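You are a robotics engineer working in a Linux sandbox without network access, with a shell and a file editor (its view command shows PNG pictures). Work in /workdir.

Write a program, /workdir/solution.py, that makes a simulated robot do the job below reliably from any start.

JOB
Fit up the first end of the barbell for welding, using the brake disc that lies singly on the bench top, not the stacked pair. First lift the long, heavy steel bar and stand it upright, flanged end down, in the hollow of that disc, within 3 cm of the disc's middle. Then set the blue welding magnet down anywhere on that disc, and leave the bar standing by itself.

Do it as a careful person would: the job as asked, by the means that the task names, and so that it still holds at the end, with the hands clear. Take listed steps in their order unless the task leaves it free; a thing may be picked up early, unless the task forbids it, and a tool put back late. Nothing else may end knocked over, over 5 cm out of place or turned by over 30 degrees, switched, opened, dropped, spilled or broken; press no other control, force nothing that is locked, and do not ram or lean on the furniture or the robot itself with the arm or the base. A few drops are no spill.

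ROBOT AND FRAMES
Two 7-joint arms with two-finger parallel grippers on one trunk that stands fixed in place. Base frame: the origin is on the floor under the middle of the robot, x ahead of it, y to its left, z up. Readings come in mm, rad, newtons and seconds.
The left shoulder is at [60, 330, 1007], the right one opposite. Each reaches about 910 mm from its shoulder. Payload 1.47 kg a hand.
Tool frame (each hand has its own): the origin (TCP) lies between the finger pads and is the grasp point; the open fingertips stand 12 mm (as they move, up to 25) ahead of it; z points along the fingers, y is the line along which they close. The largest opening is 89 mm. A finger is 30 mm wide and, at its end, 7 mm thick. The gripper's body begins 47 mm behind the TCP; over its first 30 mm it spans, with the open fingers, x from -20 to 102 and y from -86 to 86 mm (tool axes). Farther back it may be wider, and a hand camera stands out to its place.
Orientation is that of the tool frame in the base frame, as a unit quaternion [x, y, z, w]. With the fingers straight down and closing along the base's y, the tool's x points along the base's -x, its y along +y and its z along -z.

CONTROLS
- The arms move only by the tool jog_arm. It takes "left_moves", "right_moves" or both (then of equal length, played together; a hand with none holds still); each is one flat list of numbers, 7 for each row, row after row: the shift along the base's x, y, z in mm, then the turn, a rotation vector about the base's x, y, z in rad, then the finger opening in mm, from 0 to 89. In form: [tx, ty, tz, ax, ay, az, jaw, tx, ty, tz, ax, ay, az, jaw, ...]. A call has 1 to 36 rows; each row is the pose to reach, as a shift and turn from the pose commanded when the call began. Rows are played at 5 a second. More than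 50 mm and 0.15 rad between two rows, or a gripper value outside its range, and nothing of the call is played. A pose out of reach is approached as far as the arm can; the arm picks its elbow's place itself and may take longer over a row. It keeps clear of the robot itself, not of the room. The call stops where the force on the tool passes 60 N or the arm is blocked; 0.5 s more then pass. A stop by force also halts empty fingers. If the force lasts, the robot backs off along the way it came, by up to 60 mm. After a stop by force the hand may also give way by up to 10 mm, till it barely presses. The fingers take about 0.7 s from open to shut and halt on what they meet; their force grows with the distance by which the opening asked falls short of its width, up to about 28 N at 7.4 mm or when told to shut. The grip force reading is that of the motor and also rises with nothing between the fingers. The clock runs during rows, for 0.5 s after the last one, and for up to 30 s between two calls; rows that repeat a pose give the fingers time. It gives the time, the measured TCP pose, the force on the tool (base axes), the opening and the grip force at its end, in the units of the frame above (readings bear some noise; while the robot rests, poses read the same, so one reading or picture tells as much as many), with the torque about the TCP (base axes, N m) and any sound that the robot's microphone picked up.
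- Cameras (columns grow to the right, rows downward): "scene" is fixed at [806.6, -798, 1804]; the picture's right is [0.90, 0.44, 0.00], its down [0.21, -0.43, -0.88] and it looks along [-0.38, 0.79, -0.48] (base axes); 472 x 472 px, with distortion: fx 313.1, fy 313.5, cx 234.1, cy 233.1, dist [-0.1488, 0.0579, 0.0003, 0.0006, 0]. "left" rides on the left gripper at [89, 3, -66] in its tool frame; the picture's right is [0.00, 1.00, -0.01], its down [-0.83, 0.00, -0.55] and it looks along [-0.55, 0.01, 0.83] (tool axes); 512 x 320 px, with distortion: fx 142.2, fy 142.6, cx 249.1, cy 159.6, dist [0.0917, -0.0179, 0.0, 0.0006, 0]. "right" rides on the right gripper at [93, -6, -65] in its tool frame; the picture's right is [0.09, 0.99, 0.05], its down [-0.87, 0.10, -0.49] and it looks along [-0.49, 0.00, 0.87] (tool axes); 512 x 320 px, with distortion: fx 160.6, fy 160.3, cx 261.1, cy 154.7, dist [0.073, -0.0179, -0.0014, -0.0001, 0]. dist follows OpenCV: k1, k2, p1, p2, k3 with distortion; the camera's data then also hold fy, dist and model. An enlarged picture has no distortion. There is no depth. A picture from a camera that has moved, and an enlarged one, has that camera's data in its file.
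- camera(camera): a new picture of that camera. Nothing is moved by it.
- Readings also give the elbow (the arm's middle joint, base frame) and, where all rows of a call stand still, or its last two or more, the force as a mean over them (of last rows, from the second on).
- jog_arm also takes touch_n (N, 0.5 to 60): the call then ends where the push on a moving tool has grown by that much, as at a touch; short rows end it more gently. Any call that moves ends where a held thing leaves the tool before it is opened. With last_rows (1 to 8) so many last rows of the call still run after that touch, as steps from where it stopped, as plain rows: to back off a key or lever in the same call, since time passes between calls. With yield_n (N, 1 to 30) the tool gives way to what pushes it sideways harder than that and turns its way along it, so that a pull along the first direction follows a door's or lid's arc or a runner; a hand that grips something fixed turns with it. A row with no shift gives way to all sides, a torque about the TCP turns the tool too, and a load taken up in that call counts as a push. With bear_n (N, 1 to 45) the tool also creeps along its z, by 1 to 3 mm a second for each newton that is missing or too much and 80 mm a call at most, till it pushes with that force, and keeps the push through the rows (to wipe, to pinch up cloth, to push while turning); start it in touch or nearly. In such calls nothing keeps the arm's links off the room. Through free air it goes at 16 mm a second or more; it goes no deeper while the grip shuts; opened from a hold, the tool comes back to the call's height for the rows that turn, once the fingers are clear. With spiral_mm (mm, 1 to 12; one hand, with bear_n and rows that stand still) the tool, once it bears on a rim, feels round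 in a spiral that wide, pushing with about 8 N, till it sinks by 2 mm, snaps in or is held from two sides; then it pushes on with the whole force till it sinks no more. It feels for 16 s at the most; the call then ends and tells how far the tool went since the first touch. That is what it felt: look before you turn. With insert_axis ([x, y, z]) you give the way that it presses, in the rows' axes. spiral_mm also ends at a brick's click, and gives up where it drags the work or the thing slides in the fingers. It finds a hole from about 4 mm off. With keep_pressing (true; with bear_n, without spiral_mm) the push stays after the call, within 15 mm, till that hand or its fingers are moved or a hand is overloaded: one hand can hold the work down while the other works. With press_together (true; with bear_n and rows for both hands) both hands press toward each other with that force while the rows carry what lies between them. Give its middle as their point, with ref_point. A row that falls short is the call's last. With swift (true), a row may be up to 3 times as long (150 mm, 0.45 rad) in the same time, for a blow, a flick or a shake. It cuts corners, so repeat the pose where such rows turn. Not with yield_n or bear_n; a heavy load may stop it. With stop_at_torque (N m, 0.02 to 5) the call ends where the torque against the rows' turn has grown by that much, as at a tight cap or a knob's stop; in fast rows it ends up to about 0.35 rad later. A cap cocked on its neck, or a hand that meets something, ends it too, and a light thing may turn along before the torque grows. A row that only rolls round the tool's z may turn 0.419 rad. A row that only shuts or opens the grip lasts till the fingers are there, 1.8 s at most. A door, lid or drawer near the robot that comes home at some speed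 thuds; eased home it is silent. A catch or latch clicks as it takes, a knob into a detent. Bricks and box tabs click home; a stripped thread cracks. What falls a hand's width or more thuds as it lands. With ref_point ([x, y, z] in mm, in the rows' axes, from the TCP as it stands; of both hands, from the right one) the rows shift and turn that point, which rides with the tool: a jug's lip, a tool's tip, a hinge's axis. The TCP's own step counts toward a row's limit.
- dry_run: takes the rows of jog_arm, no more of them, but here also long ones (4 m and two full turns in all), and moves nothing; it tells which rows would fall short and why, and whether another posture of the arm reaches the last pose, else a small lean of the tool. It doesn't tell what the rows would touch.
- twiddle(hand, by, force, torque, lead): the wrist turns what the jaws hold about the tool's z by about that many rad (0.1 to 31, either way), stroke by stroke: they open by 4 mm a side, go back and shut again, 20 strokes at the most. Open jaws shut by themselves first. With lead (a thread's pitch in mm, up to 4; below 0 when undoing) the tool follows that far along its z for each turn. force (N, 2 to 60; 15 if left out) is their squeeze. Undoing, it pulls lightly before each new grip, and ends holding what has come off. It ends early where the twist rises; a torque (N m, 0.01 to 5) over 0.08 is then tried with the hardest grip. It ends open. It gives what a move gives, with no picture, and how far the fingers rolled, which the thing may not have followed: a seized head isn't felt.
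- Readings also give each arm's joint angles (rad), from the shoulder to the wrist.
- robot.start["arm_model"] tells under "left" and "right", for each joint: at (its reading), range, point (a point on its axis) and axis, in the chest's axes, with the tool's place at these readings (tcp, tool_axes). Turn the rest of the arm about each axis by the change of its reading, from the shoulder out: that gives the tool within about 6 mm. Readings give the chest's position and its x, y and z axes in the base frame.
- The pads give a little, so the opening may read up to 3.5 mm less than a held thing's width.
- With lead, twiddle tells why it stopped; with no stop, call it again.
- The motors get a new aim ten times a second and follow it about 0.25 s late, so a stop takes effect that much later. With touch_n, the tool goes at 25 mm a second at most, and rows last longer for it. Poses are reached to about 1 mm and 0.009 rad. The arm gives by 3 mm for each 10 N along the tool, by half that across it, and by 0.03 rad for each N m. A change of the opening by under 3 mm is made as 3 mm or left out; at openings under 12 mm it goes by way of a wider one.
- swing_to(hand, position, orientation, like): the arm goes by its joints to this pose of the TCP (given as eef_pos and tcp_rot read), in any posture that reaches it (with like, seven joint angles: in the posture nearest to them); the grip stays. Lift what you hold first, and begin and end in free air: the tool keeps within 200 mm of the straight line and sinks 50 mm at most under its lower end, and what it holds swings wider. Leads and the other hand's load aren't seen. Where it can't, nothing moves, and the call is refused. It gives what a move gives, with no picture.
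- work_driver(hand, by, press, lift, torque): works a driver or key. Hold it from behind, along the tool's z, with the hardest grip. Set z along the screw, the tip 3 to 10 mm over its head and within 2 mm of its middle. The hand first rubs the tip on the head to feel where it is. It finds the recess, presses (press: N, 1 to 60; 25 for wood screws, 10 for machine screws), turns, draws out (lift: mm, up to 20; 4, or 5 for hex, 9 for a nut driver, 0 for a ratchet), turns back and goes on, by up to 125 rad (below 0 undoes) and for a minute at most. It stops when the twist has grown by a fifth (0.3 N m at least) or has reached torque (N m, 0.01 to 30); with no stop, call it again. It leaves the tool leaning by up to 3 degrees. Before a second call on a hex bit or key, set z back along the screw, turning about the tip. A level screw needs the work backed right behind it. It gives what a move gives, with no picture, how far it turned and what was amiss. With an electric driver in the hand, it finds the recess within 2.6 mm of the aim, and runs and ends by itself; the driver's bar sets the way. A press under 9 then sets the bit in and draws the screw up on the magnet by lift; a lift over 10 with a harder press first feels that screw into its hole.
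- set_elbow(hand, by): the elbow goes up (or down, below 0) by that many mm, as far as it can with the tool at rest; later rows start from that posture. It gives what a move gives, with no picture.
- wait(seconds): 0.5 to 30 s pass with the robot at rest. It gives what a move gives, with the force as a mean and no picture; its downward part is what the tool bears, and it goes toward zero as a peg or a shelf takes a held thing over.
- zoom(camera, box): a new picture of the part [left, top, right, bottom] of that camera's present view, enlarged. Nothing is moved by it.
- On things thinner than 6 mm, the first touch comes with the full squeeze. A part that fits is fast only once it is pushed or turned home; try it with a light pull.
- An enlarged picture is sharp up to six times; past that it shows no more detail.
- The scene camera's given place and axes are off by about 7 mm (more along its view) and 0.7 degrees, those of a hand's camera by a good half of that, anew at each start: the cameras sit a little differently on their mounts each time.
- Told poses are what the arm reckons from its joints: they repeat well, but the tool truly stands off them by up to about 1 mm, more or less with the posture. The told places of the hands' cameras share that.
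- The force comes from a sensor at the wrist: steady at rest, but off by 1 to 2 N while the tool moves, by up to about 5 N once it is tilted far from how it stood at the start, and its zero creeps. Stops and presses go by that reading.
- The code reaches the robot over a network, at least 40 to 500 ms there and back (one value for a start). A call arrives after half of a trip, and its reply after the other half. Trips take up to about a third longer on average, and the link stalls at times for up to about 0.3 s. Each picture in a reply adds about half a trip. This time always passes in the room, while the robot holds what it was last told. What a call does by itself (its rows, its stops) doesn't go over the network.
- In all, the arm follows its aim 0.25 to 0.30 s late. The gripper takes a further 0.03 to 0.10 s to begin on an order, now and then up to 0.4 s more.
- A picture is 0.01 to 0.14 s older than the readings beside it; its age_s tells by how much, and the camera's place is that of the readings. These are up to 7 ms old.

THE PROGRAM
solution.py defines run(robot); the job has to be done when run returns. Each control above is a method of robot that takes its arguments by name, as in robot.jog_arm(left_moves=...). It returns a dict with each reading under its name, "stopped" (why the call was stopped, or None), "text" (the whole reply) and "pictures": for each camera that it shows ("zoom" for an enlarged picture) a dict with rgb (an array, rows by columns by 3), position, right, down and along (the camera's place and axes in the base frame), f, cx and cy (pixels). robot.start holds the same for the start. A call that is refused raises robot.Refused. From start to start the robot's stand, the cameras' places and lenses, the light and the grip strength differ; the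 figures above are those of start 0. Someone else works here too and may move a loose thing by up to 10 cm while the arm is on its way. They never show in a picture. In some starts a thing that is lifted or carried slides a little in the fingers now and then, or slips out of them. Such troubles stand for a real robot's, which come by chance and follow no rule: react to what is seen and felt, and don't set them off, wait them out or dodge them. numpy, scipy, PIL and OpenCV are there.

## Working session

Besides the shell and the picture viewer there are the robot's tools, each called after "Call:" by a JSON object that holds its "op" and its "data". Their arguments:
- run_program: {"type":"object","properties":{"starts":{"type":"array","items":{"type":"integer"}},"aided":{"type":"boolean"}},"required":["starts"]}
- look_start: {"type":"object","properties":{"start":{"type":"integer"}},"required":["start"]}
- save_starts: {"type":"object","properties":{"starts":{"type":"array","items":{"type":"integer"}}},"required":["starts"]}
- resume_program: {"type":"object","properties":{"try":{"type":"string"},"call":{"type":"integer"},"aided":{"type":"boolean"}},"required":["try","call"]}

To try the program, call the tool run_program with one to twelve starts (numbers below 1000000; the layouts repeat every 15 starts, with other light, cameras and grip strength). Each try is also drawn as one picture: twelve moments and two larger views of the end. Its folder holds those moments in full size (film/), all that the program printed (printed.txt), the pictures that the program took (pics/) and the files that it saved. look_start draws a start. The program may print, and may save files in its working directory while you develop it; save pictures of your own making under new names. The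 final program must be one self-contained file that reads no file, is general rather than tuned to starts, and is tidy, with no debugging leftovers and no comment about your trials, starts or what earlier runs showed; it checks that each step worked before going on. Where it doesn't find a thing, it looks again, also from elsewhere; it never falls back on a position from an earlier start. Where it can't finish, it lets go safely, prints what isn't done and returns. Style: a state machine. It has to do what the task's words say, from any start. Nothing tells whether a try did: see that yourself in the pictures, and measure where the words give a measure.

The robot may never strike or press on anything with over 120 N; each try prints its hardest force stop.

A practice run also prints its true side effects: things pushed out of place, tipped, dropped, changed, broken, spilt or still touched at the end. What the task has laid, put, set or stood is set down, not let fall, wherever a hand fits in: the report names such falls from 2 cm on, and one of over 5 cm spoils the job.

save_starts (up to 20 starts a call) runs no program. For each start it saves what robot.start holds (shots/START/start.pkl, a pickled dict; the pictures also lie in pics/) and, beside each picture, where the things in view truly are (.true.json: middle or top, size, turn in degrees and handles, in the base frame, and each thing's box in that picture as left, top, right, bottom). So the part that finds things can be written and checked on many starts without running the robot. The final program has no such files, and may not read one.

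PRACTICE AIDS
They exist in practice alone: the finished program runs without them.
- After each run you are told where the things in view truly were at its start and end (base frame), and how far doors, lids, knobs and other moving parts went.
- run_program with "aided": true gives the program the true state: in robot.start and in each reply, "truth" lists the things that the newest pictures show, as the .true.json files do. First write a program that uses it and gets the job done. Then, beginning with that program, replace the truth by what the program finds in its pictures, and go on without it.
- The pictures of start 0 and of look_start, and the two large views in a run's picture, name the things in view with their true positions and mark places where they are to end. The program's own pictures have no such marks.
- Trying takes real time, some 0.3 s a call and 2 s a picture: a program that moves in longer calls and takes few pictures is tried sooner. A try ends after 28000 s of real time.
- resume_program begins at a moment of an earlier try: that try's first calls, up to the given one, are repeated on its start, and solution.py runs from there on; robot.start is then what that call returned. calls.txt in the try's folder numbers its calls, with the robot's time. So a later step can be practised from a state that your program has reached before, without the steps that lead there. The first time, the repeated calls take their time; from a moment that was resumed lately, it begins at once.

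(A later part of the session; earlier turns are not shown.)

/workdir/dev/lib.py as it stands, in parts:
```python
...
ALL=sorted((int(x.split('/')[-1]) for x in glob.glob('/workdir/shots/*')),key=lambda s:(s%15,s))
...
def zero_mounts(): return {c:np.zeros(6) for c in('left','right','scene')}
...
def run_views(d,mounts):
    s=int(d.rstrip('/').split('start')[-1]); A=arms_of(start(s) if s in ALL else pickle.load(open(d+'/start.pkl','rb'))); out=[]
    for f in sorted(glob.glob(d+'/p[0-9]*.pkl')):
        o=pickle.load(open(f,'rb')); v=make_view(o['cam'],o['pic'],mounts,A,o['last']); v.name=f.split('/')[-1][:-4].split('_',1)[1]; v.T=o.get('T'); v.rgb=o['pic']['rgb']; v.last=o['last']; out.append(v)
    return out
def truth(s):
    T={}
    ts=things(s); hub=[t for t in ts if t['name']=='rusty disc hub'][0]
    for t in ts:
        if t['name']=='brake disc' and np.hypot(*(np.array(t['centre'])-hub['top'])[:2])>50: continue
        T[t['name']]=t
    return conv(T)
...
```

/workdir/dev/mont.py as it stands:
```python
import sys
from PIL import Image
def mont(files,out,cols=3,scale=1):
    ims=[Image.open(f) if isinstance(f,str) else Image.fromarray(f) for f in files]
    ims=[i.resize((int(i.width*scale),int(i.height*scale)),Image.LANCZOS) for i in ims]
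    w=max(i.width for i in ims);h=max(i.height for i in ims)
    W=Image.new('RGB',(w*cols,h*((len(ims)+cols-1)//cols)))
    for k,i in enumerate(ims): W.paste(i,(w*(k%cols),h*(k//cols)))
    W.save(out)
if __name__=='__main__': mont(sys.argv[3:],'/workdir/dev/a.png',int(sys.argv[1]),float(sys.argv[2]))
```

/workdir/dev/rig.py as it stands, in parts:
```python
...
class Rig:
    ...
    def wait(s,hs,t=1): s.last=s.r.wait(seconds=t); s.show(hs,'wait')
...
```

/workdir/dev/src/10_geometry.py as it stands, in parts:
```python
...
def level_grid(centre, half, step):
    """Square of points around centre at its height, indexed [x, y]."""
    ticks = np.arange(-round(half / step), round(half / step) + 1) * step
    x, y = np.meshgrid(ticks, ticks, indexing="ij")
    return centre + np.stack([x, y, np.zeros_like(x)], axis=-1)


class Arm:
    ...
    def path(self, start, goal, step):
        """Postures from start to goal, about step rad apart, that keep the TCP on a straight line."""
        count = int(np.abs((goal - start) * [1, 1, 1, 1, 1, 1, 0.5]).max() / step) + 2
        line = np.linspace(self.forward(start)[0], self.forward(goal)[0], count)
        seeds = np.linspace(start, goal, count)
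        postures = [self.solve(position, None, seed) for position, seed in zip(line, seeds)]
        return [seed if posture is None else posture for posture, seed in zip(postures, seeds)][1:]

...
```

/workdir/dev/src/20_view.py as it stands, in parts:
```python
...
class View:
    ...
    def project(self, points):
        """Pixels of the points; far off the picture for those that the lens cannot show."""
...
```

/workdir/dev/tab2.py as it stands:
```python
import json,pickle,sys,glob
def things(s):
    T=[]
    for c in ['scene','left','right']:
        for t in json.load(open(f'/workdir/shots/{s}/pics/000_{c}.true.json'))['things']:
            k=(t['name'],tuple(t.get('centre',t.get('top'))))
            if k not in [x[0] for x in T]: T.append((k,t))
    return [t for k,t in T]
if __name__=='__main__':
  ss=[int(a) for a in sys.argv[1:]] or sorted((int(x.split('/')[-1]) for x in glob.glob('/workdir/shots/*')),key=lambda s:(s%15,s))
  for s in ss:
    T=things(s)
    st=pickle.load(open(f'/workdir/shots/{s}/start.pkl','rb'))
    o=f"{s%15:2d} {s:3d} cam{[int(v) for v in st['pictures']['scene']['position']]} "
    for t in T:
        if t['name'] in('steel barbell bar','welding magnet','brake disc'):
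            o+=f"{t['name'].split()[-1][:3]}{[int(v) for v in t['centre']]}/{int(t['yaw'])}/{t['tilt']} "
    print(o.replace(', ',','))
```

```bash
cd /workdir && python3 -c "
import sys; sys.path.insert(0,'dev')
from lib import *
np.set_printoptions(precision=0)
for s in ALL:
    T=truth(s); print(s%15,s,'bar',T['bar'],'disc',T['disc'],'mag',T['magnet'][:2],round(np.degrees(T['magnet'][3])))
"; grep -v swing runs/012_start14/log.txt | cut -c1-200 | tail -120
```

```text
0 0 bar [ 550.  232.  848. 1809.] disc [625.   3. 892. 118.] mag [ 546. -223.] -39
0 15 bar [ 550.  232.  848. 1809.] disc [625.   3. 892. 118.] mag [ 546. -223.] -39
0 30 bar [ 550.  232.  848. 1809.] disc [625.   3. 892. 118.] mag [ 546. -223.] -39
1 1 bar [ 475.  323.  893. 1898.] disc [513.  53. 938. 134.] mag [ 381. -184.] -49
1 16 bar [ 475.  323.  893. 1898.] disc [513.  53. 938. 134.] mag [ 381. -184.] -49
1 31 bar [ 475.  323.  893. 1898.] disc [513.  53. 938. 134.] mag [ 381. -184.] -49
2 2 bar [ 514.  194.  894. 1902.] disc [538. -45. 938. 118.] mag [ 414. -249.] -51
2 17 bar [ 514.  194.  894. 1902.] disc [538. -45. 938. 118.] mag [ 414. -249.] -51
2 32 bar [ 514.  194.  894. 1902.] disc [538. -45. 938. 118.] mag [ 414. -249.] -51
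3 3 bar [ 552.  300.  883. 1891.] disc [593.  62. 928. 118.] mag [ 482. -150.] -47
3 18 bar [ 552.  300.  883. 1891.] disc [593.  62. 928. 118.] mag [ 482. -150.] -47
3 33 bar [ 552.  300.  883. 1891.] disc [593.  62. 928. 118.] mag [ 482. -150.] -47
4 4 bar [ 529.  316.  846. 1818.] disc [587.  85. 890. 118.] mag [ 495. -133.] -42
4 19 bar [ 529.  316.  846. 1818.] disc [587.  85. 890. 118.] mag [ 495. -133.] -42
5 5 bar [ 580.  164.  968. 2073.] disc [ 636. -103. 1018.  134.] mag [ 521. -350.] -45
5 20 bar [ 580.  164.  968. 2073.] disc [ 636. -103. 1018.  134.] mag [ 521. -350.] -45
6 6 bar [ 454.  316.  864. 1857.] disc [543.  69. 932. 131.] mag [ 434. -170.] -44
6 21 bar [ 454.  316.  864. 1857.] disc [542.  67. 932. 131.] mag [ 434. -170.] -44
6 36 bar [ 454.  316.  864. 1857.] disc [542.  67. 932. 131.] mag [ 434. -170.] -44
6 51 bar [ 454.  316.  864. 1857.] disc [542.  66. 932. 131.] mag [ 434. -170.] -44
6 66 bar [ 454.  316.  864. 1857.] disc [542.  66. 932. 131.] mag [ 434. -170.] -44
7 7 bar [ 487.  297.  775. 1655.] disc [540.  62. 814. 119.] mag [ 441. -157.] -44
7 22 bar [ 487.  297.  775. 1655.] disc [540.  62. 814. 119.] mag [ 441. -157.] -44
8 8 bar [ 502.  287.  786. 1677.] disc [563.  47. 826. 122.] mag [ 467. -181.] -43
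8 23 bar [ 502.  287.  786. 1677.] disc [563.  47. 826. 122.] mag [ 467. -181.] -43
9 9 bar [ 480.  276.  914. 1955.] disc [503.  28. 960. 122.] mag [ 373. -183.] -51
9 24 bar [ 480.  276.  914. 1955.] disc [503.  28. 960. 122.] mag [ 373. -183.] -51
10 10 bar [ 560.  187.  787. 1690.] disc [586. -52. 828. 118.] mag [ 464. -259.] -50
10 25 bar [ 560.  187.  787. 1690.] disc [586. -52. 828. 118.] mag [ 464. -259.] -50
11 11 bar [ 509.  364.  843. 1803.] disc [564. 105. 886. 130.] mag [ 453. -133.] -45
11 26 bar [ 509.  364.  843. 1803.] disc [564. 105. 886. 130.] mag [ 453. -133.] -45
12 12 bar [ 585.  540.  965. 2068.] disc [ 669.  276. 1014.  136.] mag [578.  16.] -39
12 27 bar [ 585.  540.  965. 2068.] disc [ 669.  276. 1014.  136.] mag [578.  16.] -39
12 42 bar [ 585.  540.  965. 2068.] disc [ 669.  276. 1014.  136.] mag [578.  16.] -39
13 13 bar [ 473.  220.  772. 1655.] disc [513. -14. 812. 117.] mag [ 403. -224.] -47
13 28 bar [ 473.  220.  772. 1655.] disc [513. -14. 812. 117.] mag [ 403. -224.] -47
14 14 bar [ 250.  739.  999. 2133.] disc [ 495.  615. 1050.  136.] mag [615. 368.] 6
14 29 bar [ 250.  739.  999. 2133.] disc [ 495.  615. 1050.  136.] mag [615. 368.] 6
14 44 bar [ 250.  739.  999. 2133.] disc [ 495.  615. 1050.  136.] mag [615. 368.] 6
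14 59 bar [ 250.  739.  999. 2133.] disc [ 495.  615. 1050.  136.] mag [615. 368.] 6
48 jog_a 65s |l 323 701 1677 F -0.4 -0.1 -19.0 T 0.11 -0.19 -0.01 w31.3 bar(324 703 1655 1088 0 1) 
49 jog_a 68s |l 340 692 1678 F -0.2 0.5 -19.0 T -0.21 -0.07 -0.02 w31.3 bar(341 693 1655 1088 0 1) 
50 jog_a 71s |l 358 683 1677 F 0.3 1.1 -18.9 T -0.12 -0.03 -0.04 w31.3 bar(360 685 1654 1087 0 0) 
51 jog_a 74s |l 376 674 1677 F -0.6 0.6 -18.9 T 0.00 -0.20 -0.05 w31.3 bar(378 676 1654 1087 0 0) 
52 jog_a 76s |l 394 664 1678 F -0.3 1.0 -19.0 T -0.04 -0.28 -0.08 w31.3 bar(395 667 1654 1087 0 1) 
53 jog_a 78s |l 412 656 1677 F -0.2 0.8 -18.7 T -0.24 0.01 -0.06 w31.3 bar(414 658 1653 1086 0 1) 
54 jog_a 80s |l 432 648 1674 F -1.0 1.3 -17.2 T -0.23 -0.19 0.20 w31.3 bar(436 652 1618 1050 0 1) stopped in row 8 (left hand): TOUCH
55 wait 82s |l 431 648 1676 F -0.3 0.7 -13.8 T -0.22 -0.18 -0.07 w31.3 bar(436 651 1618 1050 0 1) 
56 jog_a 83s |l 440 643 1676 F -0.6 1.5 -15.4 T 0.10 0.15 -0.08 w31.3 bar(444 647 1617 1049 0 1) 
    track p22 0.1  disc[rs/13] 493.2 614.5 1048.0 134.1 0.0 0.0 c12 0s
    gauge_bar p22 True  bar[lrs/3] 442.3 642.5 1675.9 15.2 -0.5 -1.3 c13 1s
60 jog_a 87s |l 441 642 1676 F -0.6 2.0 -14.0 T 0.38 0.11 -0.09 w31.3 bar(445 646 1617 1049 0 1) 
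61 dry every row is in reach
62 jog_a 89s |l 457 632 1677 F -0.7 2.1 -11.3 T 0.40 0.24 -0.12 w31.9 bar(460 637 1617 1049 0 2) 
== lower_bar pic 22
63 jog_a 90s |l 458 632 1677 F -0.5 2.0 -9.5 T 0.43 0.24 -0.11 w31.9 bar(460 636 1617 1049 0 2) 
64 jog_a 92s |l 457 631 1677 F 0.0 2.4 -2.8 T 0.44 0.22 -0.14 w31.9 bar(459 635 1617 1049 0 2) 
== plumb_bar pic 22
    track p25 0.1  disc[rs/15] 493.1 614.6 1047.9 134.2 0.0 0.0 c12 0s
    gauge_bar p25 True  bar[lrs/3] 458.7 631.1 1677.1 15.2 0.8 -1.7 c13 1s
69 jog_a 98s |l 447 651 1677 F -0.6 0.8 -1.0 T 0.33 0.13 -0.08 w31.6 bar(451 654 1617 1050 0 0) 
== lower_bar pic 25
    gauge_bar p28 True  bar[lrs/3] 449.0 651.0 1677.4 15.2 -0.2 0.1 c13 1s
== lift_bar pic 28
73 jog_a 102s |l 449 651 1679 F 0.4 0.1 2.2 T -0.12 -0.23 -0.09 w31.3 bar(452 653 1617 1050 0 0) 
74 jog_a 107s |l 446 650 1588 F 0.2 0.8 5.7 T 0.24 0.09 -0.06 w31.9 bar(450 653 1617 1050 0 0) 
75 jog_a 108s |l 447 650 1588 F 0.1 0.9 5.3 T 0.39 0.18 -0.09 w31.6 bar(451 653 1617 1050 0 0) 
76 jog_a 110s |l 449 652 1591 F -0.8 1.0 -14.4 T 0.34 0.39 -0.12 w31.6 bar(453 656 1617 1050 0 1) 
77 jog_a 112s |l 448 652 1619 F -0.5 0.8 -9.3 T -0.22 -0.09 -0.07 w31.3 bar(455 657 1601 1032 0 3) 
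== lower_bar pic 28
78 jog_a 114s |l 448 652 1619 F -0.4 0.7 -7.8 T -0.22 -0.13 -0.06 w31.3  
79 jog_a 115s |l 448 652 1619 F -0.4 0.6 -6.0 T -0.24 -0.06 -0.05 w31.3  
80 jog_a 116s |l 447 651 1619 F -0.2 0.7 -2.2 T -0.25 -0.06 -0.05 w31.3 bar(454 656 1601 1032 0 3) 
== plumb_bar pic 28
    track p31 0.1  disc[rs/17] 493.2 614.5 1047.9 134.2 0.0 0.0 c12 0s
    gauge_bar p31 True  bar[lrs/3] 450.4 652.3 1619.1 15.2 -2.4 1.1 c14 1s
85 jog_a 123s |l 474 639 1618 F -0.8 0.7 -4.5 T -0.06 -0.01 -0.07 w31.3 bar(480 644 1600 1033 0 0) 
== lower_bar pic 31
    gauge_bar p34 True  bar[lrs/3] 476.7 640.2 1618.0 15.2 0.2 -0.0 c15 1s
== lift_bar pic 34
89 jog_a 126s |l 472 638 1619 F -0.8 -0.1 0.9 T -0.19 -0.20 -0.18 w31.3 bar(479 643 1600 1033 0 0) 
90 jog_a 128s |l 469 634 1601 F 1.4 0.0 15.1 T 0.08 -0.20 -0.09 w31.3 bar(474 639 1600 1032 0 1) 
91 jog_a 129s |l 469 633 1601 F 1.5 0.2 14.6 T 0.10 -0.25 -0.13 w31.3 bar(475 638 1600 1032 0 1) 
92 jog_a 132s |l 474 641 1602 F -0.8 -0.2 3.0 T -0.15 -0.08 -0.07 w31.3 bar(479 645 1600 1033 0 0) 
93 jog_a 134s |l 478 645 1619 F -0.2 1.1 -12.7 T -0.13 -0.20 -0.09 w31.3 bar(484 650 1618 1050 0 1) 
== lower_bar pic 34
94 jog_a 135s |l 479 645 1617 F -0.3 1.3 -12.8 T -0.29 -0.03 -0.12 w31.3 bar(484 650 1616 1048 0 1) 
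95 jog_a 136s |l 478 645 1616 F -0.7 1.3 -12.7 T -0.32 0.00 -0.14 w31.3 bar(484 649 1615 1047 0 1) 
96 jog_a 138s |l 478 645 1615 F -0.7 0.8 -12.2 T -0.21 -0.14 -0.08 w31.3 bar(484 649 1613 1046 0 1) 
97 jog_a 139s |l 478 644 1614 F -0.7 1.3 -12.3 T -0.21 -0.09 -0.15 w31.3 bar(484 649 1612 1045 0 1) 
98 jog_a 141s |l 478 645 1612 F -0.4 0.9 -13.0 T -0.31 -0.05 -0.06 w31.3 bar(484 650 1610 1042 0 1) 
99 jog_a 142s |l 478 645 1610 F -0.4 1.2 -12.8 T -0.37 -0.02 -0.09 w31.3 bar(484 649 1609 1041 0 1) 
100 jog_a 143s |l 478 645 1609 F -0.5 1.2 -12.5 T -0.38 0.03 -0.12 w31.3 bar(484 649 1607 1040 0 1) 
101 jog_a 145s |l 478 645 1608 F -0.5 1.1 -12.9 T -0.34 -0.03 -0.12 w31.3 bar(484 650 1606 1039 0 1) 
102 jog_a 146s |l 478 645 1607 F -0.6 1.0 -12.6 T -0.14 -0.20 -0.10 w31.3 bar(484 649 1606 1038 0 0) 
103 jog_a 148s |l 478 644 1606 F 0.0 1.2 -12.9 T -0.26 -0.09 -0.08 w31.3 bar(484 649 1604 1037 0 0) 
104 jog_a 149s |l 478 645 1604 F 0.0 0.8 -13.0 T -0.35 -0.02 -0.02 w31.3 bar(484 650 1602 1035 0 1) 
105 jog_a 150s |l 478 645 1603 F -0.4 0.8 -12.7 T -0.33 0.01 -0.06 w31.3 bar(484 650 1601 1033 0 1) 
106 jog_a 152s |l 478 644 1602 F -0.4 0.9 -12.3 T -0.25 -0.08 -0.08 w31.3 bar(484 649 1600 1033 0 0) 
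107 jog_a 153s |l 477 644 1602 F -0.2 0.7 -9.7 T -0.29 -0.05 -0.05 w31.3 bar(483 649 1600 1033 0 0) 
108 jog_a 154s |l 476 643 1602 F 0.0 0.7 -8.9 T -0.25 -0.10 -0.03 w31.3 bar(482 648 1600 1033 0 0) 
109 jog_a 156s |l 476 643 1602 F 0.3 0.7 -7.7 T -0.24 -0.17 -0.03 w31.3  
110 jog_a 157s |l 476 643 1602 F 0.2 0.4 -5.9 T -0.27 -0.09 -0.02 w31.3 bar(482 647 1600 1033 0 0) 
== plumb_bar pic 34
113 pic bar(482 647 1600 1033 0 0)
114 pic bar(482 648 1600 1033 0 0)
    track p37 0.3  disc[rs/19] 493.5 614.6 1047.6 134.4 0.0 0.0 c15 0s
    gauge_bar p37 True  bar[lrs/3] 478.8 643.9 1601.7 15.2 -0.3 0.0 c17 1s
== lift_bar pic 37
115 jog_a 161s |l 478 645 1608 F -0.5 1.0 -12.5 T -0.35 0.01 -0.08 w31.3 bar(484 650 1606 1039 0 1) 
116 jog_a 164s |l 475 642 1645 F -0.2 1.2 -18.4 T -0.12 -0.21 -0.09 w31.3 bar(481 647 1643 1075 0 0) 
== carry_bar pic 37
117 pic bar(481 647 1643 1075 0 1)
118 pic bar(482 647 1642 1075 0 1)
119 pic bar(481 647 1642 1075 0 0)
    track p40 0.2  disc[rs/21] 492.4 613.6 1049.1 134.3 0.0 0.0 c19 0s
    gauge_bar p40 True  bar[lrs/3] 478.5 643.2 1645.0 15.2 -0.6 -0.2 c20 1s
120 jog_a 168s |l 475 642 1644 F -0.4 0.8 -18.8 T -0.33 -0.09 -0.05 w31.3 bar(481 646 1642 1075 0 0) 
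121 pic bar(481 647 1642 1075 0 0)
    track p43 0.1  disc[rs/23] 492.3 613.5 1049.3 134.4 0.0 0.0 c22 0s
    gauge_bar p43 True  bar[lrs/3] 478.3 643.0 1643.7 15.2 -0.3 -0.2 c21 1s
124 dry every row is in reach
125 jog_a 171s |l 485 625 1645 F -0.6 1.1 -18.5 T -0.29 -0.19 -0.11 w31.3 bar(492 629 1643 1075 0 0) 
126 jog_a 173s |l 493 614 1644 F -0.8 1.4 -18.5 T -0.25 -0.18 -0.15 w31.3 bar(499 618 1642 1075 0 0) 
== lower_bar pic 43
127 jog_a 175s |l 493 614 1604 F -0.4 1.3 -18.7 T -0.24 -0.15 -0.10 w31.3 bar(500 619 1594 1027 0 0) 
128 wait 176s |l 493 614 1604 F -0.4 1.2 -18.6 T -0.32 -0.02 -0.09 w31.3  
129 jog_a 181s |l 491 612 1583 F -0.3 1.2 -10.0 T -0.13 -0.14 -0.14 w31.3 bar(498 616 1573 1006 0 1) stopped in row 20 (left hand): TOUCH
130 wait 182s |l 490 611 1583 F -0.8 1.7 -9.7 T -0.22 -0.12 -0.11 w31.3 bar(497 616 1573 1006 0 1) 
131 jog_a 184s |l 490 611 1583 F -1.0 1.6 -7.8 T -0.25 -0.10 -0.11 w31.3  
132 jog_a 185s |l 490 611 1583 F -0.5 1.1 -5.0 T -0.35 -0.11 -0.08 w31.3  
== plumb_bar pic 43
    track p46 0.1  disc[rs/25] 493.8 614.5 1047.4 134.8 0.0 0.0 c21 0s
    gauge_bar p46 True  bar[lrs/3] 493.2 612.1 1582.8 15.2 -0.8 -0.7 c23 1s
137 jog_a 190s |l 498 617 1582 F -0.1 0.2 -4.2 T -0.29 -0.13 -0.10 w31.3 bar(505 622 1573 1006 0 0) 
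== lower_bar pic 46
    gauge_bar p49 True  bar[lrs/3] 501.5 618.3 1582.5 15.2 -0.1 -0.1 c24 1s
== release_bar pic 49
141 jog_a 193s |l 497 616 1583 F -2.0 0.8 -0.9 T -0.17 -0.22 -0.14 w36.0 bar(475 599 1573 1004 0 4) 
142 jog_a 196s |l 502 621 1576 F -0.7 0.9 0.2 T -0.18 -0.23 -0.08 w45.3 bar(480 603 1573 1005 0 3) 
143 jog_a 199s |l 502 620 1578 F -0.8 0.8 0.2 T -0.18 -0.22 -0.09 w88.7 bar(479 603 1573 1005 0 3) 
    gauge_bar p52 False  bar[/3] 501.5 618.3 1582.5 15.2 -0.1 -0.1 c24 1s
147 jog_a 201s |l 502 621 1576 F -1.1 -0.4 0.3 T -0.46 0.26 -0.04 w23.2 bar(477 605 1573 1005 0 4) 
== plumb_bar pic 52
    track p55 0.1  disc[rs/27] 493.9 614.4 1047.3 134.9 0.1 0.0 c23 0s
    gauge_bar p55 False  bar[/0] 501.5 620.6 1576.5 15.2 -0.0 0.0 c23 0s
    gauge_bar p58 False  bar[/0] 501.5 620.6 1576.5 15.2 -0.0 0.0 c23 0s
    gauge_bar p61 False  bar[/0] 501.5 620.6 1576.5 15.2 -0.0 0.0 c23 0s
    gauge_bar p64 False  bar[/0] 501.5 620.6 1576.5 15.2 -0.0 0.0 c23 0s
    gauge_bar p67 False  bar[/0] 501.5 620.6 1576.5 15.2 -0.0 0.0 c23 0s
    gauge_bar p70 False  bar[/0] 501.5 620.6 1576.5 15.2 -0.0 0.0 c23 0s
== lower_bar pic 70
== plumb_bar pic 70
    track p73 0.1  disc[rs/29] 493.9 614.4 1047.3 134.8 0.1 0.0 c24 0s
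    gauge_bar p73 False  bar[/0] 500.9 620.5 1576.2 15.2 0.0 -0.0 c24 1s
    gauge_bar p76 False  bar[/0] 500.9 620.5 1576.2 15.2 -0.0 -0.0 c24 0s
    gauge_bar p79 False  bar[/0] 500.9 620.5 1576.2 15.2 0.0 -0.0 c24 0s
    gauge_bar p82 False  bar[/0] 500.9 620.5 1576.2 15.2 0.0 0.0 c24 0s
    gauge_bar p85 False  bar[/0] 500.9 620.5 1576.2 15.2 -0.0 0.0 c24 0s
    gauge_bar p88 False  bar[/0] 500.9 620.5 1576.2 15.2 -0.0 0.0 c24 0s
```

```bash
cd /workdir && python3 -c "
import sys; sys.path.insert(0,'dev')
from lib import *
for s in range(15):
    ts=things(s); print(s,[(t['name'][:9],t['size'],t.get('top',t.get('foot_top_z'))) for t in ts if t['name'] in('steel barbell bar','rusty disc hub','brake disc')])
"; for d in runs/0{08,09,10,11,12}_*; do echo $d; grep -A4 -B2 "== release" $d/log.txt 2>/dev/null | cut -c1-170; done | tail -70
```

```text
0 [('steel bar', [68.0, 68.0, 961.0], [848.0, 1809.0]), ('rusty dis', [72.0, 72.0], [625.0, 3.0, 854.0]), ('brake dis', [237.0, 237.0, 43.0], [848.0, 891.0])]
1 [('steel bar', [77.0, 77.0, 1005.0], [893.0, 1898.0]), ('rusty dis', [81.0, 81.0], [513.0, 53.0, 899.0]), ('brake dis', [268.0, 268.0, 45.0], [893.0, 938.0])]
2 [('steel bar', [68.0, 68.0, 1008.0], [894.0, 1902.0]), ('rusty dis', [72.0, 72.0], [538.0, -45.0, 900.0]), ('brake dis', [237.0, 237.0, 45.0], [894.0, 939.0])]
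3 [('steel bar', [68.0, 68.0, 1008.0], [883.0, 1891.0]), ('rusty dis', [72.0, 72.0], [593.0, 62.0, 890.0]), ('brake dis', [237.0, 237.0, 45.0], [883.0, 929.0])]
4 [('steel bar', [67.0, 67.0, 972.0], [846.0, 1818.0]), ('rusty dis', [71.0, 71.0], [587.0, 85.0, 852.0]), ('brake dis', [235.0, 235.0, 44.0], [846.0, 890.0])]
5 [('steel bar', [77.0, 77.0, 1104.0], [968.0, 2073.0]), ('rusty dis', [82.0, 82.0], [636.0, -103.0, 975.0]), ('brake dis', [269.0, 269.0, 50.0], [968.0, 1018.0])]
6 [('steel bar', [75.0, 75.0, 992.0], [864.0, 1857.0]), ('rusty dis', [79.0, 79.0], [545.0, 74.0, 894.0]), ('brake dis', [262.0, 262.0, 45.0], [833.0, 985.0]), ('brake dis', [262.0, 262.0, 45.0], [864.0, 909.0])]
7 [('steel bar', [68.0, 68.0, 881.0], [775.0, 1655.0]), ('rusty dis', [72.0, 72.0], [540.0, 62.0, 780.0]), ('brake dis', [238.0, 238.0, 40.0], [775.0, 814.0])]
8 [('steel bar', [70.0, 70.0, 891.0], [786.0, 1677.0]), ('rusty dis', [74.0, 74.0], [563.0, 47.0, 792.0]), ('brake dis', [244.0, 244.0, 40.0], [786.0, 826.0])]
9 [('steel bar', [70.0, 70.0, 1041.0], [914.0, 1955.0]), ('rusty dis', [74.0, 74.0], [503.0, 28.0, 921.0]), ('brake dis', [245.0, 245.0, 47.0], [914.0, 961.0])]
10 [('steel bar', [68.0, 68.0, 903.0], [787.0, 1690.0]), ('rusty dis', [72.0, 72.0], [586.0, -52.0, 793.0]), ('brake dis', [237.0, 237.0, 41.0], [787.0, 828.0])]
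11 [('steel bar', [75.0, 75.0, 960.0], [843.0, 1803.0]), ('rusty dis', [79.0, 79.0], [564.0, 105.0, 849.0]), ('brake dis', [261.0, 261.0, 43.0], [843.0, 886.0])]
12 [('steel bar', [78.0, 78.0, 1104.0], [965.0, 2068.0]), ('rusty dis', [83.0, 83.0], [669.0, 276.0, 972.0]), ('brake dis', [273.0, 273.0, 50.0], [965.0, 1014.0])]
13 [('steel bar', [67.0, 67.0, 882.0], [772.0, 1655.0]), ('rusty dis', [71.0, 71.0], [513.0, -14.0, 778.0]), ('brake dis', [234.0, 234.0, 40.0], [772.0, 812.0])]
14 [('steel bar', [78.0, 78.0, 1134.0], [999.0, 2133.0]), ('rusty dis', [82.0, 82.0], [495.0, 615.0, 1006.0]), ('brake dis', [271.0, 271.0, 51.0], [999.0, 1050.0])]
runs/008_start0
runs/008_start11
runs/008_start13
runs/009_start0
runs/009_start11
runs/009_start13
runs/010_start12
runs/010_start14
runs/010_start16
runs/010_start28
runs/010_start29
runs/010_start5
runs/011_start0
    track p18 0.2  disc[rs/14] 622.3 4.1 891.4 117.5 0.0 0.0 c23 0s
    gauge_bar p18 True  bar[rs/2] 621.6 3.9 1460.7 13.6 -0.3 -0.1 c23 1s
== release_bar pic 18
60 jog_a 94s |l 624 4 1459 F -0.8 -0.4 -0.1 T 0.09 -0.03 0.28 w32.0 bar(625 5 1335 854 0 0) 
61 jog_a 96s |l 624 4 1459 F -0.9 -0.2 0.1 T 0.11 -0.01 0.27 w41.2  
62 jog_a 98s |l 624 4 1459 F -0.8 -0.2 0.1 T 0.11 -0.01 0.26 w88.8  
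    gauge_bar p21 True  bar[lrs/3] 623.3 5.3 1459.1 13.6 -0.1 0.0 c23 1s
runs/011_start13
runs/012_start12
== lower_bar pic 46
    gauge_bar p49 True  bar[lrs/3] 676.8 268.4 1561.8 15.8 0.0 -0.1 c25 1s
== release_bar pic 49
149 jog_a 207s |l 683 269 1562 F -0.7 -0.9 0.4 T -0.05 -0.04 0.02 w36.0 bar(672 267 1524 972 0 0) 
150 jog_a 209s |l 683 269 1561 F -0.5 -0.4 0.4 T -0.05 0.05 0.05 w45.2 bar(674 265 1524 972 0 0) 
151 jog_a 211s |l 683 269 1561 F -0.5 -0.5 0.4 T -0.06 0.06 0.07 w88.8 bar(672 266 1524 972 0 0) 
    gauge_bar p52 True  bar[lrs/3] 672.5 265.8 1561.4 15.8 -0.1 -0.2 c19 1s
runs/012_start13
== lower_bar pic 22
    gauge_bar p25 True  bar[lrs/3] 502.0 -18.7 1534.5 13.5 -0.0 -0.1 c17 1s
== release_bar pic 25
68 jog_a 91s |l 504 -19 1534 F -0.1 -0.1 -0.3 T -0.03 -0.05 0.00 w31.5 bar(502 -20 1219 778 0 0) 
69 jog_a 94s |l 504 -19 1534 F -0.1 -0.1 -0.2 T -0.02 -0.04 -0.01 w40.5 bar(502 -19 1219 778 0 0) 
70 jog_a 96s |l 504 -19 1534 F -0.1 0.1 -0.3 T -0.02 -0.05 -0.01 w88.3  
    gauge_bar p28 True  bar[lrs/3] 502.4 -18.8 1534.5 13.5 -0.1 -0.2 c16 1s
runs/012_start14
== lower_bar pic 46
    gauge_bar p49 True  bar[lrs/3] 501.5 618.3 1582.5 15.2 -0.1 -0.1 c24 1s
== release_bar pic 49
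141 jog_a 193s |l 497 616 1583 F -2.0 0.8 -0.9 T -0.17 -0.22 -0.14 w36.0 bar(475 599 1573 1004 0 4) 
142 jog_a 196s |l 502 621 1576 F -0.7 0.9 0.2 T -0.18 -0.23 -0.08 w45.3 bar(480 603 1573 1005 0 3) 
143 jog_a 199s |l 502 620 1578 F -0.8 0.8 0.2 T -0.18 -0.22 -0.09 w88.7 bar(479 603 1573 1005 0 3) 
    gauge_bar p52 False  bar[/3] 501.5 618.3 1582.5 15.2 -0.1 -0.1 c24 1s
runs/012_start26
    track p22 0.2  disc[r/10] 564.3 105.4 881.3 129.1 0.0 0.0 c25 0s
    gauge_bar p22 True  bar[lrs/3] 562.1 106.2 1468.1 14.6 0.2 -0.0 c26 1s
== release_bar pic 22
64 jog_a 95s |l 565 105 1467 F 0.1 -0.1 -0.1 T -0.03 -0.01 0.00 w34.9 bar(558 106 1329 849 0 0) 
65 jog_a 97s |l 565 105 1467 F -0.3 -0.4 0.0 T -0.02 0.00 0.04 w43.5  
66 jog_a 100s |l 565 105 1467 F -0.2 -0.3 0.0 T -0.03 0.00 0.02 w89.0  
    gauge_bar p25 True  bar[lrs/3] 557.3 105.5 1467.3 14.7 -0.1 -0.0 c25 1s
runs/012_start5
    track p22 0.1  disc[ls/14] 633.3 -103.7 1015.1 133.4 0.0 -0.0 c8 0s
    gauge_bar p22 True  bar[lrs/3] 633.1 -104.1 1462.7 15.1 -0.0 0.2 c9 1s
== release_bar pic 22
62 jog_a 87s |r 634 -104 1463 F 0.3 0.1 0.2 T 0.09 0.07 0.08 w35.6 bar(634 -104 1528 975 0 0) 
63 jog_a 89s |r 634 -104 1463 F 0.3 0.0 0.2 T 0.09 0.07 0.08 w44.8  
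64 jog_a 92s |r 634 -104 1463 F 0.2 0.0 0.1 T 0.09 0.07 0.07 w88.8  
    gauge_bar p25 True  bar[lrs/3] 632.3 -105.0 1463.0 15.1 -0.1 0.1 c8 1s
runs/012_start9
    track p22 0.2  disc[rs/14] 504.6 27.2 953.2 122.9 0.0 -0.0 c22 0s
    gauge_bar p22 True  bar[lrs/3] 503.0 28.5 1520.9 13.8 -0.1 0.1 c24 1s
== release_bar pic 22
61 jog_a 108s |l 504 28 1520 F -0.1 -0.4 0.3 T 0.08 -0.01 0.03 w33.3 bar(504 28 1441 921 0 0) 
62 jog_a 110s |l 504 28 1520 F -0.2 -0.4 0.1 T 0.07 -0.02 0.02 w42.0  
63 jog_a 113s |l 504 28 1520 F -0.2 -0.5 0.2 T 0.07 -0.02 0.05 w88.5  
    gauge_bar p25 True  bar[lrs/3] 504.2 27.7 1519.9 13.8 -0.0 0.0 c24 1s
```

```bash
cd /workdir && python3 - <<'EOF'
import sys; sys.path.insert(0,'dev')
from lib import *
from PIL import Image
V=run_views('runs/012_start26',zero_mounts())
ims=[]
for i in (5,20,23):
    v=V[i]; g=level_grid(np.array([564,105,849.]),100,0.5)
    px=v.project(g); im=cv2.remap(np.asarray(v.rgb),px[...,0].astype(np.float32),px[...,1].astype(np.float32),cv2.INTER_CUBIC)
    im=np.clip(im*1.8,0,255).astype(np.uint8)
    ims.append(im[::-1,::-1])
Image.fromarray(np.hstack(ims)).save('dev/a.png')
EOF
```

```text
(no output)
```

View /workdir/dev/a.png

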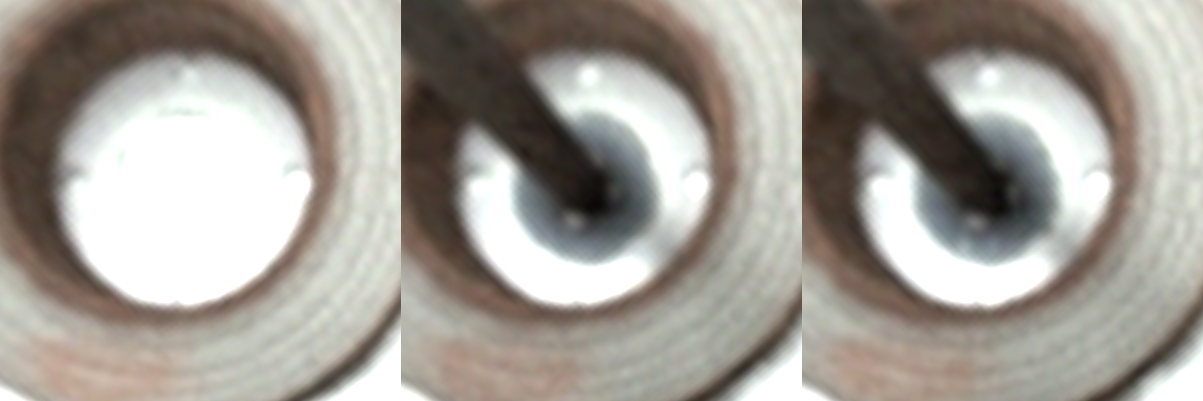

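```bash
cd /workdir && cat > solution.py <<'EOF'
import numpy as np
def run(robot):
    def bar(o):
        T={t['name']:t for t in o.get('truth',[])}
        t=T.get('steel barbell bar')
        return f"{t['centre'][0]-495:.0f},{t['centre'][1]-615:.0f},{t['foot_top_z'][0]:.0f}" if t else '?'
    def rep(tag,o,n=0):
        s=f"{tag} t={o.get('time')} p={o.get('left_eef_pos')} F={o.get('left_ft_force')} T={o.get('left_torque')} w={o.get('left_width')} "+bar(o)
        for i in range(n): s+=' '+bar(robot.camera(camera='left'))
        print(s)
    def mv(d,w,n=1,**k): return robot.jog_arm(left_moves=[v for i in range(n) for v in (*(np.array(d)*(i+1)/n),0,0,0,w)],**k)
    rep('start',robot.start)
    rep('down',mv((0,0,-1.3),0))
    rep('down',mv((0,0,-1.3),0))
    rep('open',mv((0,0,0),33),6)
    rep('open',mv((0,0,0),38),4)
    rep('wait',robot.wait(seconds=2),1)
EOF
```

```text
(no output)
```

Call:
{"op": "resume_program", "data": {"try": "012_start14", "call": 140, "aided": true}}

```text
start 14: the program ran to its end; ended at 200 s after 16 calls; force stops 0; side effects: bar is still touched; picture: runs/016_start14/film.png
truly, at the start (base frame, mm): steel barbell bar middle [250.0, 739.0, 1566.0], turned -39.0 degrees; rusty disc hub top [495.0, 615.0, 1006.0], turned -51.0 degrees; welding magnet middle [593.0, 366.0, 1006.0], turned -39.0 degrees; brake disc middle [495.0, 615.0, 1024.0], turned -39.0 degrees
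truly, at the end (base frame, mm): steel barbell bar middle [479.0, 603.0, 1573.0], turned -65.0 degrees; rusty disc hub top [495.0, 615.0, 1006.0], turned -51.0 degrees; welding magnet middle [593.0, 366.0, 1006.0], turned -39.0 degrees; brake disc middle [495.0, 615.0, 1024.0], turned -39.0 degrees
start t=190.0 p=[498.0, 617.3, 1582.6] F=[1.3, -1.0, -8.7] T=[0.3, -0.52, -0.01] w=31.3 10,7,1006
down t=190.8 p=[497.2, 617.2, 1582.7] F=[1.8, -0.9, -4.0] T=[0.22, -0.53, 0.05] w=31.3 9,7,1006
down t=191.6 p=[496.9, 616.5, 1582.7] F=[1.9, -1.1, -0.6] T=[0.21, -0.45, 0.05] w=31.3 8,6,1006
open t=195.1 p=[501.2, 620.6, 1577.9] F=[0.9, 0.2, -4.2] T=[0.34, -0.62, 0.0] w=33.2 9,7,1006 10,7,1006 6,4,1006 2,1,1006 2,2,1006 3,2,1006 4,3,1006
open t=196.6 p=[501.3, 620.6, 1577.9] F=[0.9, 0.1, -4.2] T=[0.35, -0.64, 0.02] w=38.1 1,0,1006 -2,-2,1005 -7,-6,1005 -12,-10,1005 -16,-13,1005
wait t=199.6 p=[501.2, 620.5, 1577.8] F=[0.2, 0.0, -4.7] T=[0.35, -0.61, 0.0] w=38.1 -16,-12,1005 -16,-12,1005
```

```bash
cd /workdir && for d in runs/011_start0 runs/012_start{5,9,12,13}; do echo $d; sed -n '/== release_bar/,$p' $d/log.txt | grep -v "^  " | grep -E "bar\(|TOUCH|== (place|insp)" | sed -E 's/ T [-0-9. ]+w/ w/' | cut -c1-150; done; sed -n '/== inspect/,$p' runs/012_start9/log.txt runs/012_start12/log.txt | head -8 | cut -c1-200
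```

```text
runs/011_start0
60 jog_a 94s |l 624 4 1459 F -0.8 -0.4 -0.1 w32.0 bar(625 5 1335 854 0 0) 
88 jog_a 149s |r 547 -224 861 F -0.1 -0.1 3.0 w88.8  stopped in row 13 (right hand): TOUCH; the commanded pose now lies on the row's line, as far alon
== place_magnet pic 27
97 jog_a 162s |r 595 -83 919 F 0.1 0.2 -2.2 w63.2 bar(623 2 1335 854 0 0) mag(579 -70 898 891 -86 90) 
98 jog_a 163s |r 595 -83 919 F 0.1 0.3 -1.9 w63.2 bar(624 4 1335 854 0 0) stopped in row 3 (right hand): TOUCH; the commanded pose now lies on the row
99 jog_a 164s |r 595 -83 919 F -0.1 0.2 0.2 w88.8 bar(626 6 1335 854 0 0) 
100 jog_a 166s |r 594 -84 998 F -0.1 0.1 -0.2 w88.8 bar(625 5 1335 854 0 0) 
== inspect pic 32
runs/012_start5
62 jog_a 87s |r 634 -104 1463 F 0.3 0.1 0.2 w35.6 bar(634 -104 1528 975 0 0) 
95 jog_a 146s |r 520 -351 981 F 0.1 1.6 -2.1 w88.8  stopped in row 12 (right hand): TOUCH
== place_magnet pic 31
104 jog_a 161s |r 590 -199 1040 F -0.3 -0.2 -1.7 w72.0 mag(576 -182 1025 1018 -92 90) stopped in row 13 (right hand): TOUCH
== inspect pic 36
runs/012_start9
61 jog_a 108s |l 504 28 1520 F -0.1 -0.4 0.3 w33.3 bar(504 28 1441 921 0 0) 
85 jog_a 149s |l 374 -183 926 F -0.9 -1.1 -0.7 w88.8  stopped in row 12 (left hand): TOUCH
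== place_magnet pic 31
94 jog_a 164s |l 454 -55 990 F 0.1 -0.2 -1.3 w65.7 bar(504 27 1441 921 0 0) mag(442 -38 968 961 -100 90) stopped in row 7 (left hand): TOUCH
== inspect pic 36
runs/012_start12
149 jog_a 207s |l 683 269 1562 F -0.7 -0.9 0.4 w36.0 bar(672 267 1524 972 0 0) 
150 jog_a 209s |l 683 269 1561 F -0.5 -0.4 0.4 w45.2 bar(674 265 1524 972 0 0) 
151 jog_a 211s |l 683 269 1561 F -0.5 -0.5 0.4 w88.8 bar(672 266 1524 972 0 0) 
173 jog_a 242s |l 578 14 977 F 0.1 0.0 1.2 w88.8  stopped in row 14 (left hand): TOUCH
== place_magnet pic 58
182 jog_a 255s |l 605 191 1044 F 0.0 -0.2 -2.2 w72.8 bar(673 266 1524 972 0 0) mag(587 205 1022 1014 -81 90) stopped in row 7 (left hand): TOUCH
== inspect pic 63
runs/012_start13
68 jog_a 91s |l 504 -19 1534 F -0.1 -0.1 -0.3 w31.5 bar(502 -20 1219 778 0 0) 
69 jog_a 94s |l 504 -19 1534 F -0.1 -0.1 -0.2 w40.5 bar(502 -19 1219 778 0 0) 
92 jog_a 128s |r 405 -223 785 F -3.2 -1.3 0.4 w88.3  stopped in row 13 (right hand): TOUCH
== place_magnet pic 34
101 jog_a 143s |r 497 -105 834 F 0.1 0.2 -2.1 w62.3 mag(479 -95 819 812 -78 90) stopped in row 14 (right hand): TOUCH
== inspect pic 39
== inspect pic 36
101 swing 173s |l 350 -31 1216 q 0.8 -0.1 0.1 1.5 -0.0 1.5 -1.1  
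102 swing 175s |l 285 51 1321 q 0.9 -0.6 0.0 1.8 -0.0 1.4 -0.5  
103 swing 180s |l 219 132 1426 q -0.1 -0.5 0.1 1.3 -2.3 -1.5 2.6  
104 swing_to REFUSED it found no way there; nothing moved
105 swing 187s |l 233 196 1426 q 1.0 -0.9 -0.0 1.6 2.9 -1.0 3.0  
106 swing_to REFUSED it found no way there; nothing moved
107 swing 189s |l 241 197 1425 q 0.9 -1.0 0.1 1.9 2.5 -0.9 2.6  
```

```bash
cd /workdir; for d in runs/011_* runs/012_*; do echo $d $(grep -c " swing" $d/log.txt); awk '/ swing/{ if ($0 ~ /REFUSED/ || ($13>0.7 || $13<-0.7) || $11>0.5 || $11<-0.5) {print "   prev:", prev; print "   ", $0}; prev=$0 }' $d/log.txt | cut -c1-150; done; sed -n '/== release_bar/,$p' runs/012_start12/log.txt | cut -c1-150 | tail -52
```

```text
runs/011_start0 31
   prev: 72 swing 108s |l 314 330 1426 q 0.0 -1.1 -0.0 2.0 0.0 1.1 -0.0  
    73 swing 111s |r 405 -176 1243 q 1.3 -0.7 -0.2 2.2 2.1 -0.9 -2.2  
   prev: 73 swing 111s |r 405 -176 1243 q 1.3 -0.7 -0.2 2.2 2.1 -0.9 -2.2  
    74 swing 113s |r 359 -253 1335 q 1.3 -0.7 -0.2 1.8 2.2 -1.3 -2.3  
   prev: 74 swing 113s |r 359 -253 1335 q 1.3 -0.7 -0.2 1.8 2.2 -1.3 -2.3  
    75 swing 119s |r 314 -330 1426 q -1.0 -0.5 0.1 1.3 -2.3 -1.5 2.6  
   prev: 75 swing 119s |r 314 -330 1426 q -1.0 -0.5 0.1 1.3 -2.3 -1.5 2.6  
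    76 swing 121s |r 353 -312 1368 q -0.8 -0.5 0.0 1.6 -2.2 -1.4 2.6  
   prev: 76 swing 121s |r 353 -312 1368 q -0.8 -0.5 0.0 1.6 -2.2 -1.4 2.6  
    77 swing 122s |r 392 -295 1312 q -0.6 -0.7 -0.0 2.1 -2.0 -1.1 2.5  
   prev: 77 swing 122s |r 392 -295 1312 q -0.6 -0.7 -0.0 2.1 -2.0 -1.1 2.5  
    78 swing 127s |r 430 -277 1255 q 0.5 -0.8 0.2 2.6 1.5 -0.7 -0.2  
   prev: 107 swing 174s |r 400 -271 1300 q 0.1 -0.7 0.1 1.9 0.0 1.3 0.9  
    108 swing 178s |r 314 -331 1425 q -1.0 -0.5 0.1 1.3 -2.3 -1.5 2.6  
runs/011_start13 11
runs/012_start12 29
   prev: 162 swing 222s |r 419 -98 1344 q 0.5 -0.7 0.1 2.1 0.0 0.7 -0.0  
    163 swing 225s |r 314 -331 1425 q -1.0 -0.5 0.1 1.3 -2.3 -1.5 2.6  
   prev: 190 swing 263s |l 396 266 1338 q 0.1 -0.7 0.0 1.8 0.0 1.4 -0.6  
    191 swing 268s |l 314 330 1426 q -1.0 -0.5 0.1 1.3 -2.3 -1.5 2.6  
   prev: 191 swing 268s |l 314 330 1426 q -1.0 -0.5 0.1 1.3 -2.3 -1.5 2.6  
    192 swing_to REFUSED it found no way there; nothing moved
   prev: 192 swing_to REFUSED it found no way there; nothing moved
    193 swing_to REFUSED it found no way there; nothing moved
   prev: 193 swing_to REFUSED it found no way there; nothing moved
    194 swing_to REFUSED it found no way there; nothing moved
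runs/012_start13 25
runs/012_start14 35
runs/012_start26 28
   prev: 76 swing 108s |l 314 330 1425 q -0.0 -1.1 0.0 2.0 0.0 1.1 0.0  
    77 swing 111s |r 379 -127 1235 q 1.9 -0.8 -0.4 2.2 1.8 -1.1 -2.0  
runs/012_start5 36
   prev: 58 swing 83s |l 473 17 1268 q 0.7 -0.5 -0.0 2.3 -0.0 0.1 0.0  
    69 swing 98s |r 451 -200 1453 q 0.2 -0.7 0.1 2.1 2.0 0.1 -2.0  
   prev: 69 swing 98s |r 451 -200 1453 q 0.2 -0.7 0.1 2.1 2.0 0.1 -2.0  
    70 swing 99s |r 417 -233 1446 q 0.2 -0.9 0.0 2.2 1.5 0.4 -1.5  
   prev: 70 swing 99s |r 417 -233 1446 q 0.2 -0.9 0.0 2.2 1.5 0.4 -1.5  
    71 swing 101s |r 383 -265 1439 q 0.1 -1.0 -0.1 2.2 0.9 0.7 -1.0  
   prev: 73 swing 103s |r 314 -330 1426 q -0.0 -1.1 -0.0 2.0 0.0 1.1 -0.0  
    77 swing 108s |l 393 174 1346 q 1.5 -0.5 -0.3 1.6 2.2 -1.2 -2.5  
   prev: 77 swing 108s |l 393 174 1346 q 1.5 -0.5 -0.3 1.6 2.2 -1.2 -2.5  
    78 swing_to REFUSED it found no way there; nothing moved
   prev: 78 swing_to REFUSED it found no way there; nothing moved
    79 swing_to REFUSED it found no way there; nothing moved
   prev: 79 swing_to REFUSED it found no way there; nothing moved
    80 swing 115s |l 371 180 1362 q -0.4 -0.8 0.1 2.0 -2.1 -0.9 2.4  
   prev: 80 swing 115s |l 371 180 1362 q -0.4 -0.8 0.1 2.0 -2.1 -0.9 2.4  
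    81 swing 117s |l 350 188 1377 q 0.7 -1.0 -0.3 2.2 -2.7 -0.2 2.7  
   prev: 81 swing 117s |l 350 188 1377 q 0.7 -1.0 -0.3 2.2 -2.7 -0.2 2.7  
    82 swing 123s |l 327 194 1393 q 0.3 -1.2 -0.1 2.4 1.4 0.7 -1.2  
   prev: 113 swing 171s |r 396 -307 1339 q -0.0 -0.7 0.1 1.8 -0.0 1.4 0.8  
    114 swing 175s |r 314 -330 1426 q -1.0 -0.5 0.1 1.3 -2.3 -1.5 2.6  
runs/012_start9 30
   prev: 102 swing 175s |l 285 51 1321 q 0.9 -0.6 0.0 1.8 -0.0 1.4 -0.5  
    103 swing 180s |l 219 132 1426 q -0.1 -0.5 0.1 1.3 -2.3 -1.5 2.6  
   prev: 103 swing 180s |l 219 132 1426 q -0.1 -0.5 0.1 1.3 -2.3 -1.5 2.6  
    104 swing_to REFUSED it found no way there; nothing moved
   prev: 104 swing_to REFUSED it found no way there; nothing moved
    105 swing 187s |l 233 196 1426 q 1.0 -0.9 -0.0 1.6 2.9 -1.0 3.0  
   prev: 105 swing 187s |l 233 196 1426 q 1.0 -0.9 -0.0 1.6 2.9 -1.0 3.0  
    106 swing_to REFUSED it found no way there; nothing moved
   prev: 106 swing_to REFUSED it found no way there; nothing moved
    107 swing 189s |l 241 197 1425 q 0.9 -1.0 0.1 1.9 2.5 -0.9 2.6  
   prev: 107 swing 189s |l 241 197 1425 q 0.9 -1.0 0.1 1.9 2.5 -0.9 2.6  
    108 swing_to REFUSED it found no way there; nothing moved
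== release_bar pic 49
149 jog_a 207s |l 683 269 1562 F -0.7 -0.9 0.4 T -0.05 -0.04 0.02 w36.0 bar(672 267 1524 972 0 0) 
150 jog_a 209s |l 683 269 1561 F -0.5 -0.4 0.4 T -0.05 0.05 0.05 w45.2 bar(674 265 1524 972 0 0) 
151 jog_a 211s |l 683 269 1561 F -0.5 -0.5 0.4 T -0.06 0.06 0.07 w88.8 bar(672 266 1524 972 0 0) 
    gauge_bar p52 True  bar[lrs/3] 672.5 265.8 1561.4 15.8 -0.1 -0.2 c19 1s
155 jog_a 215s |l 524 284 1558 F 0.2 -0.5 -0.3 T -0.05 -0.04 0.06 w88.8  
156 swing 217s |l 420 306 1492 q 0.1 -0.8 -0.0 2.0 -0.1 0.6 0.1  
157 swing 219s |l 314 330 1426 q 0.0 -1.1 -0.0 2.0 0.0 1.1 0.0  
== find_magnet pic 52
    track p55 0.0  magnet[s/7] 578.4 14.6 977.9 -38.5 72.4 c19 0s
== reach_magnet pic 55
161 swing 220s |l 315 330 1426 q 0.0 -1.1 -0.0 2.0 0.0 1.1 0.0  
162 swing 222s |r 419 -98 1344 q 0.5 -0.7 0.1 2.1 0.0 0.7 -0.0  
163 swing 225s |r 314 -331 1425 q -1.0 -0.5 0.1 1.3 -2.3 -1.5 2.6  
164 swing 228s |l 402 225 1310 q 0.2 -0.6 0.0 1.8 0.0 1.4 -0.6  
165 swing 230s |l 490 120 1194 q 0.4 -0.0 0.1 1.5 0.0 1.6 -1.1  
166 swing 232s |l 577 15 1077 q 0.5 0.5 0.0 1.0 -0.0 1.6 -1.7  
    track p56 1.0  magnet[l/8] 577.7 15.2 978.7 -38.5 72.8 c21 0s
168 jog_a 233s |l 578 15 1075 F -0.2 0.0 0.0 T 0.06 0.05 -0.07 w88.8  
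    track p57 0.1  magnet[l/9] 577.6 15.2 978.9 -38.5 72.9 c21 0s
170 jog_a 237s |l 577 15 1014 F 0.1 -0.4 0.2 T 0.12 0.09 -0.08 w88.8  
    track p58 0.4  magnet[l/10] 577.3 15.0 979.5 -38.6 72.8 c22 0s
172 jog_a 238s |l 578 15 996 F -0.1 0.3 0.2 T 0.01 0.08 -0.08 w88.8  
== grip_magnet pic 58
173 jog_a 242s |l 578 14 977 F 0.1 0.0 1.2 T 0.08 0.09 -0.08 w88.8  stopped in row 14 (left hand): TOUCH
174 jog_a 243s |l 578 15 987 F 0.3 0.1 0.5 T 0.04 0.11 -0.08 w88.8  
175 wait 244s |l 578 15 986 F 0.1 0.1 0.6 T 0.04 0.08 -0.09 w88.8  
176 jog_a 245s |l 578 15 986 F 0.0 -0.4 -0.3 T 0.17 -0.01 -0.01 w73.2  
177 jog_a 247s |l 578 15 997 F 0.5 -0.5 -2.8 T 0.06 0.07 -0.01 w73.2 mag(560 30 982 975 -84 90) 
== place_magnet pic 58
    track p60 0.0  disc[s/28] 669.2 277.1 1011.5 136.6 0.0 -0.0 c22 0s
180 jog_a 249s |l 578 15 1047 F 0.1 0.4 -1.9 T -0.06 0.02 0.00 w73.2 mag(561 30 1032 1025 -84 90) 
181 jog_a 253s |l 606 191 1048 F 0.0 0.0 -2.7 T -0.01 0.00 0.00 w72.8 mag(588 205 1026 1018 -81 90) 
182 jog_a 255s |l 605 191 1044 F 0.0 -0.2 -2.2 T 0.05 0.01 0.02 w72.8 bar(673 266 1524 972 0 0) mag(587 205 1022 1014 -81 90) stopped in row 7 (left h
183 jog_a 256s |l 605 191 1044 F -0.2 0.1 -0.4 T -0.02 -0.02 0.01 w88.4  
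184 jog_a 258s |l 605 191 1113 F 0.0 -0.1 -0.7 T 0.02 0.00 0.01 w88.4  
185 jog_a 259s |l 558 138 1164 F 0.0 0.2 -0.8 T 0.00 0.01 0.01 w88.4  
== find_magnet pic 60
    track p63 1.8  magnet[lrs/3] 605.4 192.4 1028.2 -36.4 73.2 c24 0s
== inspect pic 63
189 swing 261s |l 476 201 1252 q 0.3 -0.2 -0.0 1.5 -0.0 1.6 -1.2  
190 swing 263s |l 396 266 1338 q 0.1 -0.7 0.0 1.8 0.0 1.4 -0.6  
191 swing 268s |l 314 330 1426 q -1.0 -0.5 0.1 1.3 -2.3 -1.5 2.6  
192 swing_to REFUSED it found no way there; nothing moved
193 swing_to REFUSED it found no way there; nothing moved
194 swing_to REFUSED it found no way there; nothing moved
```

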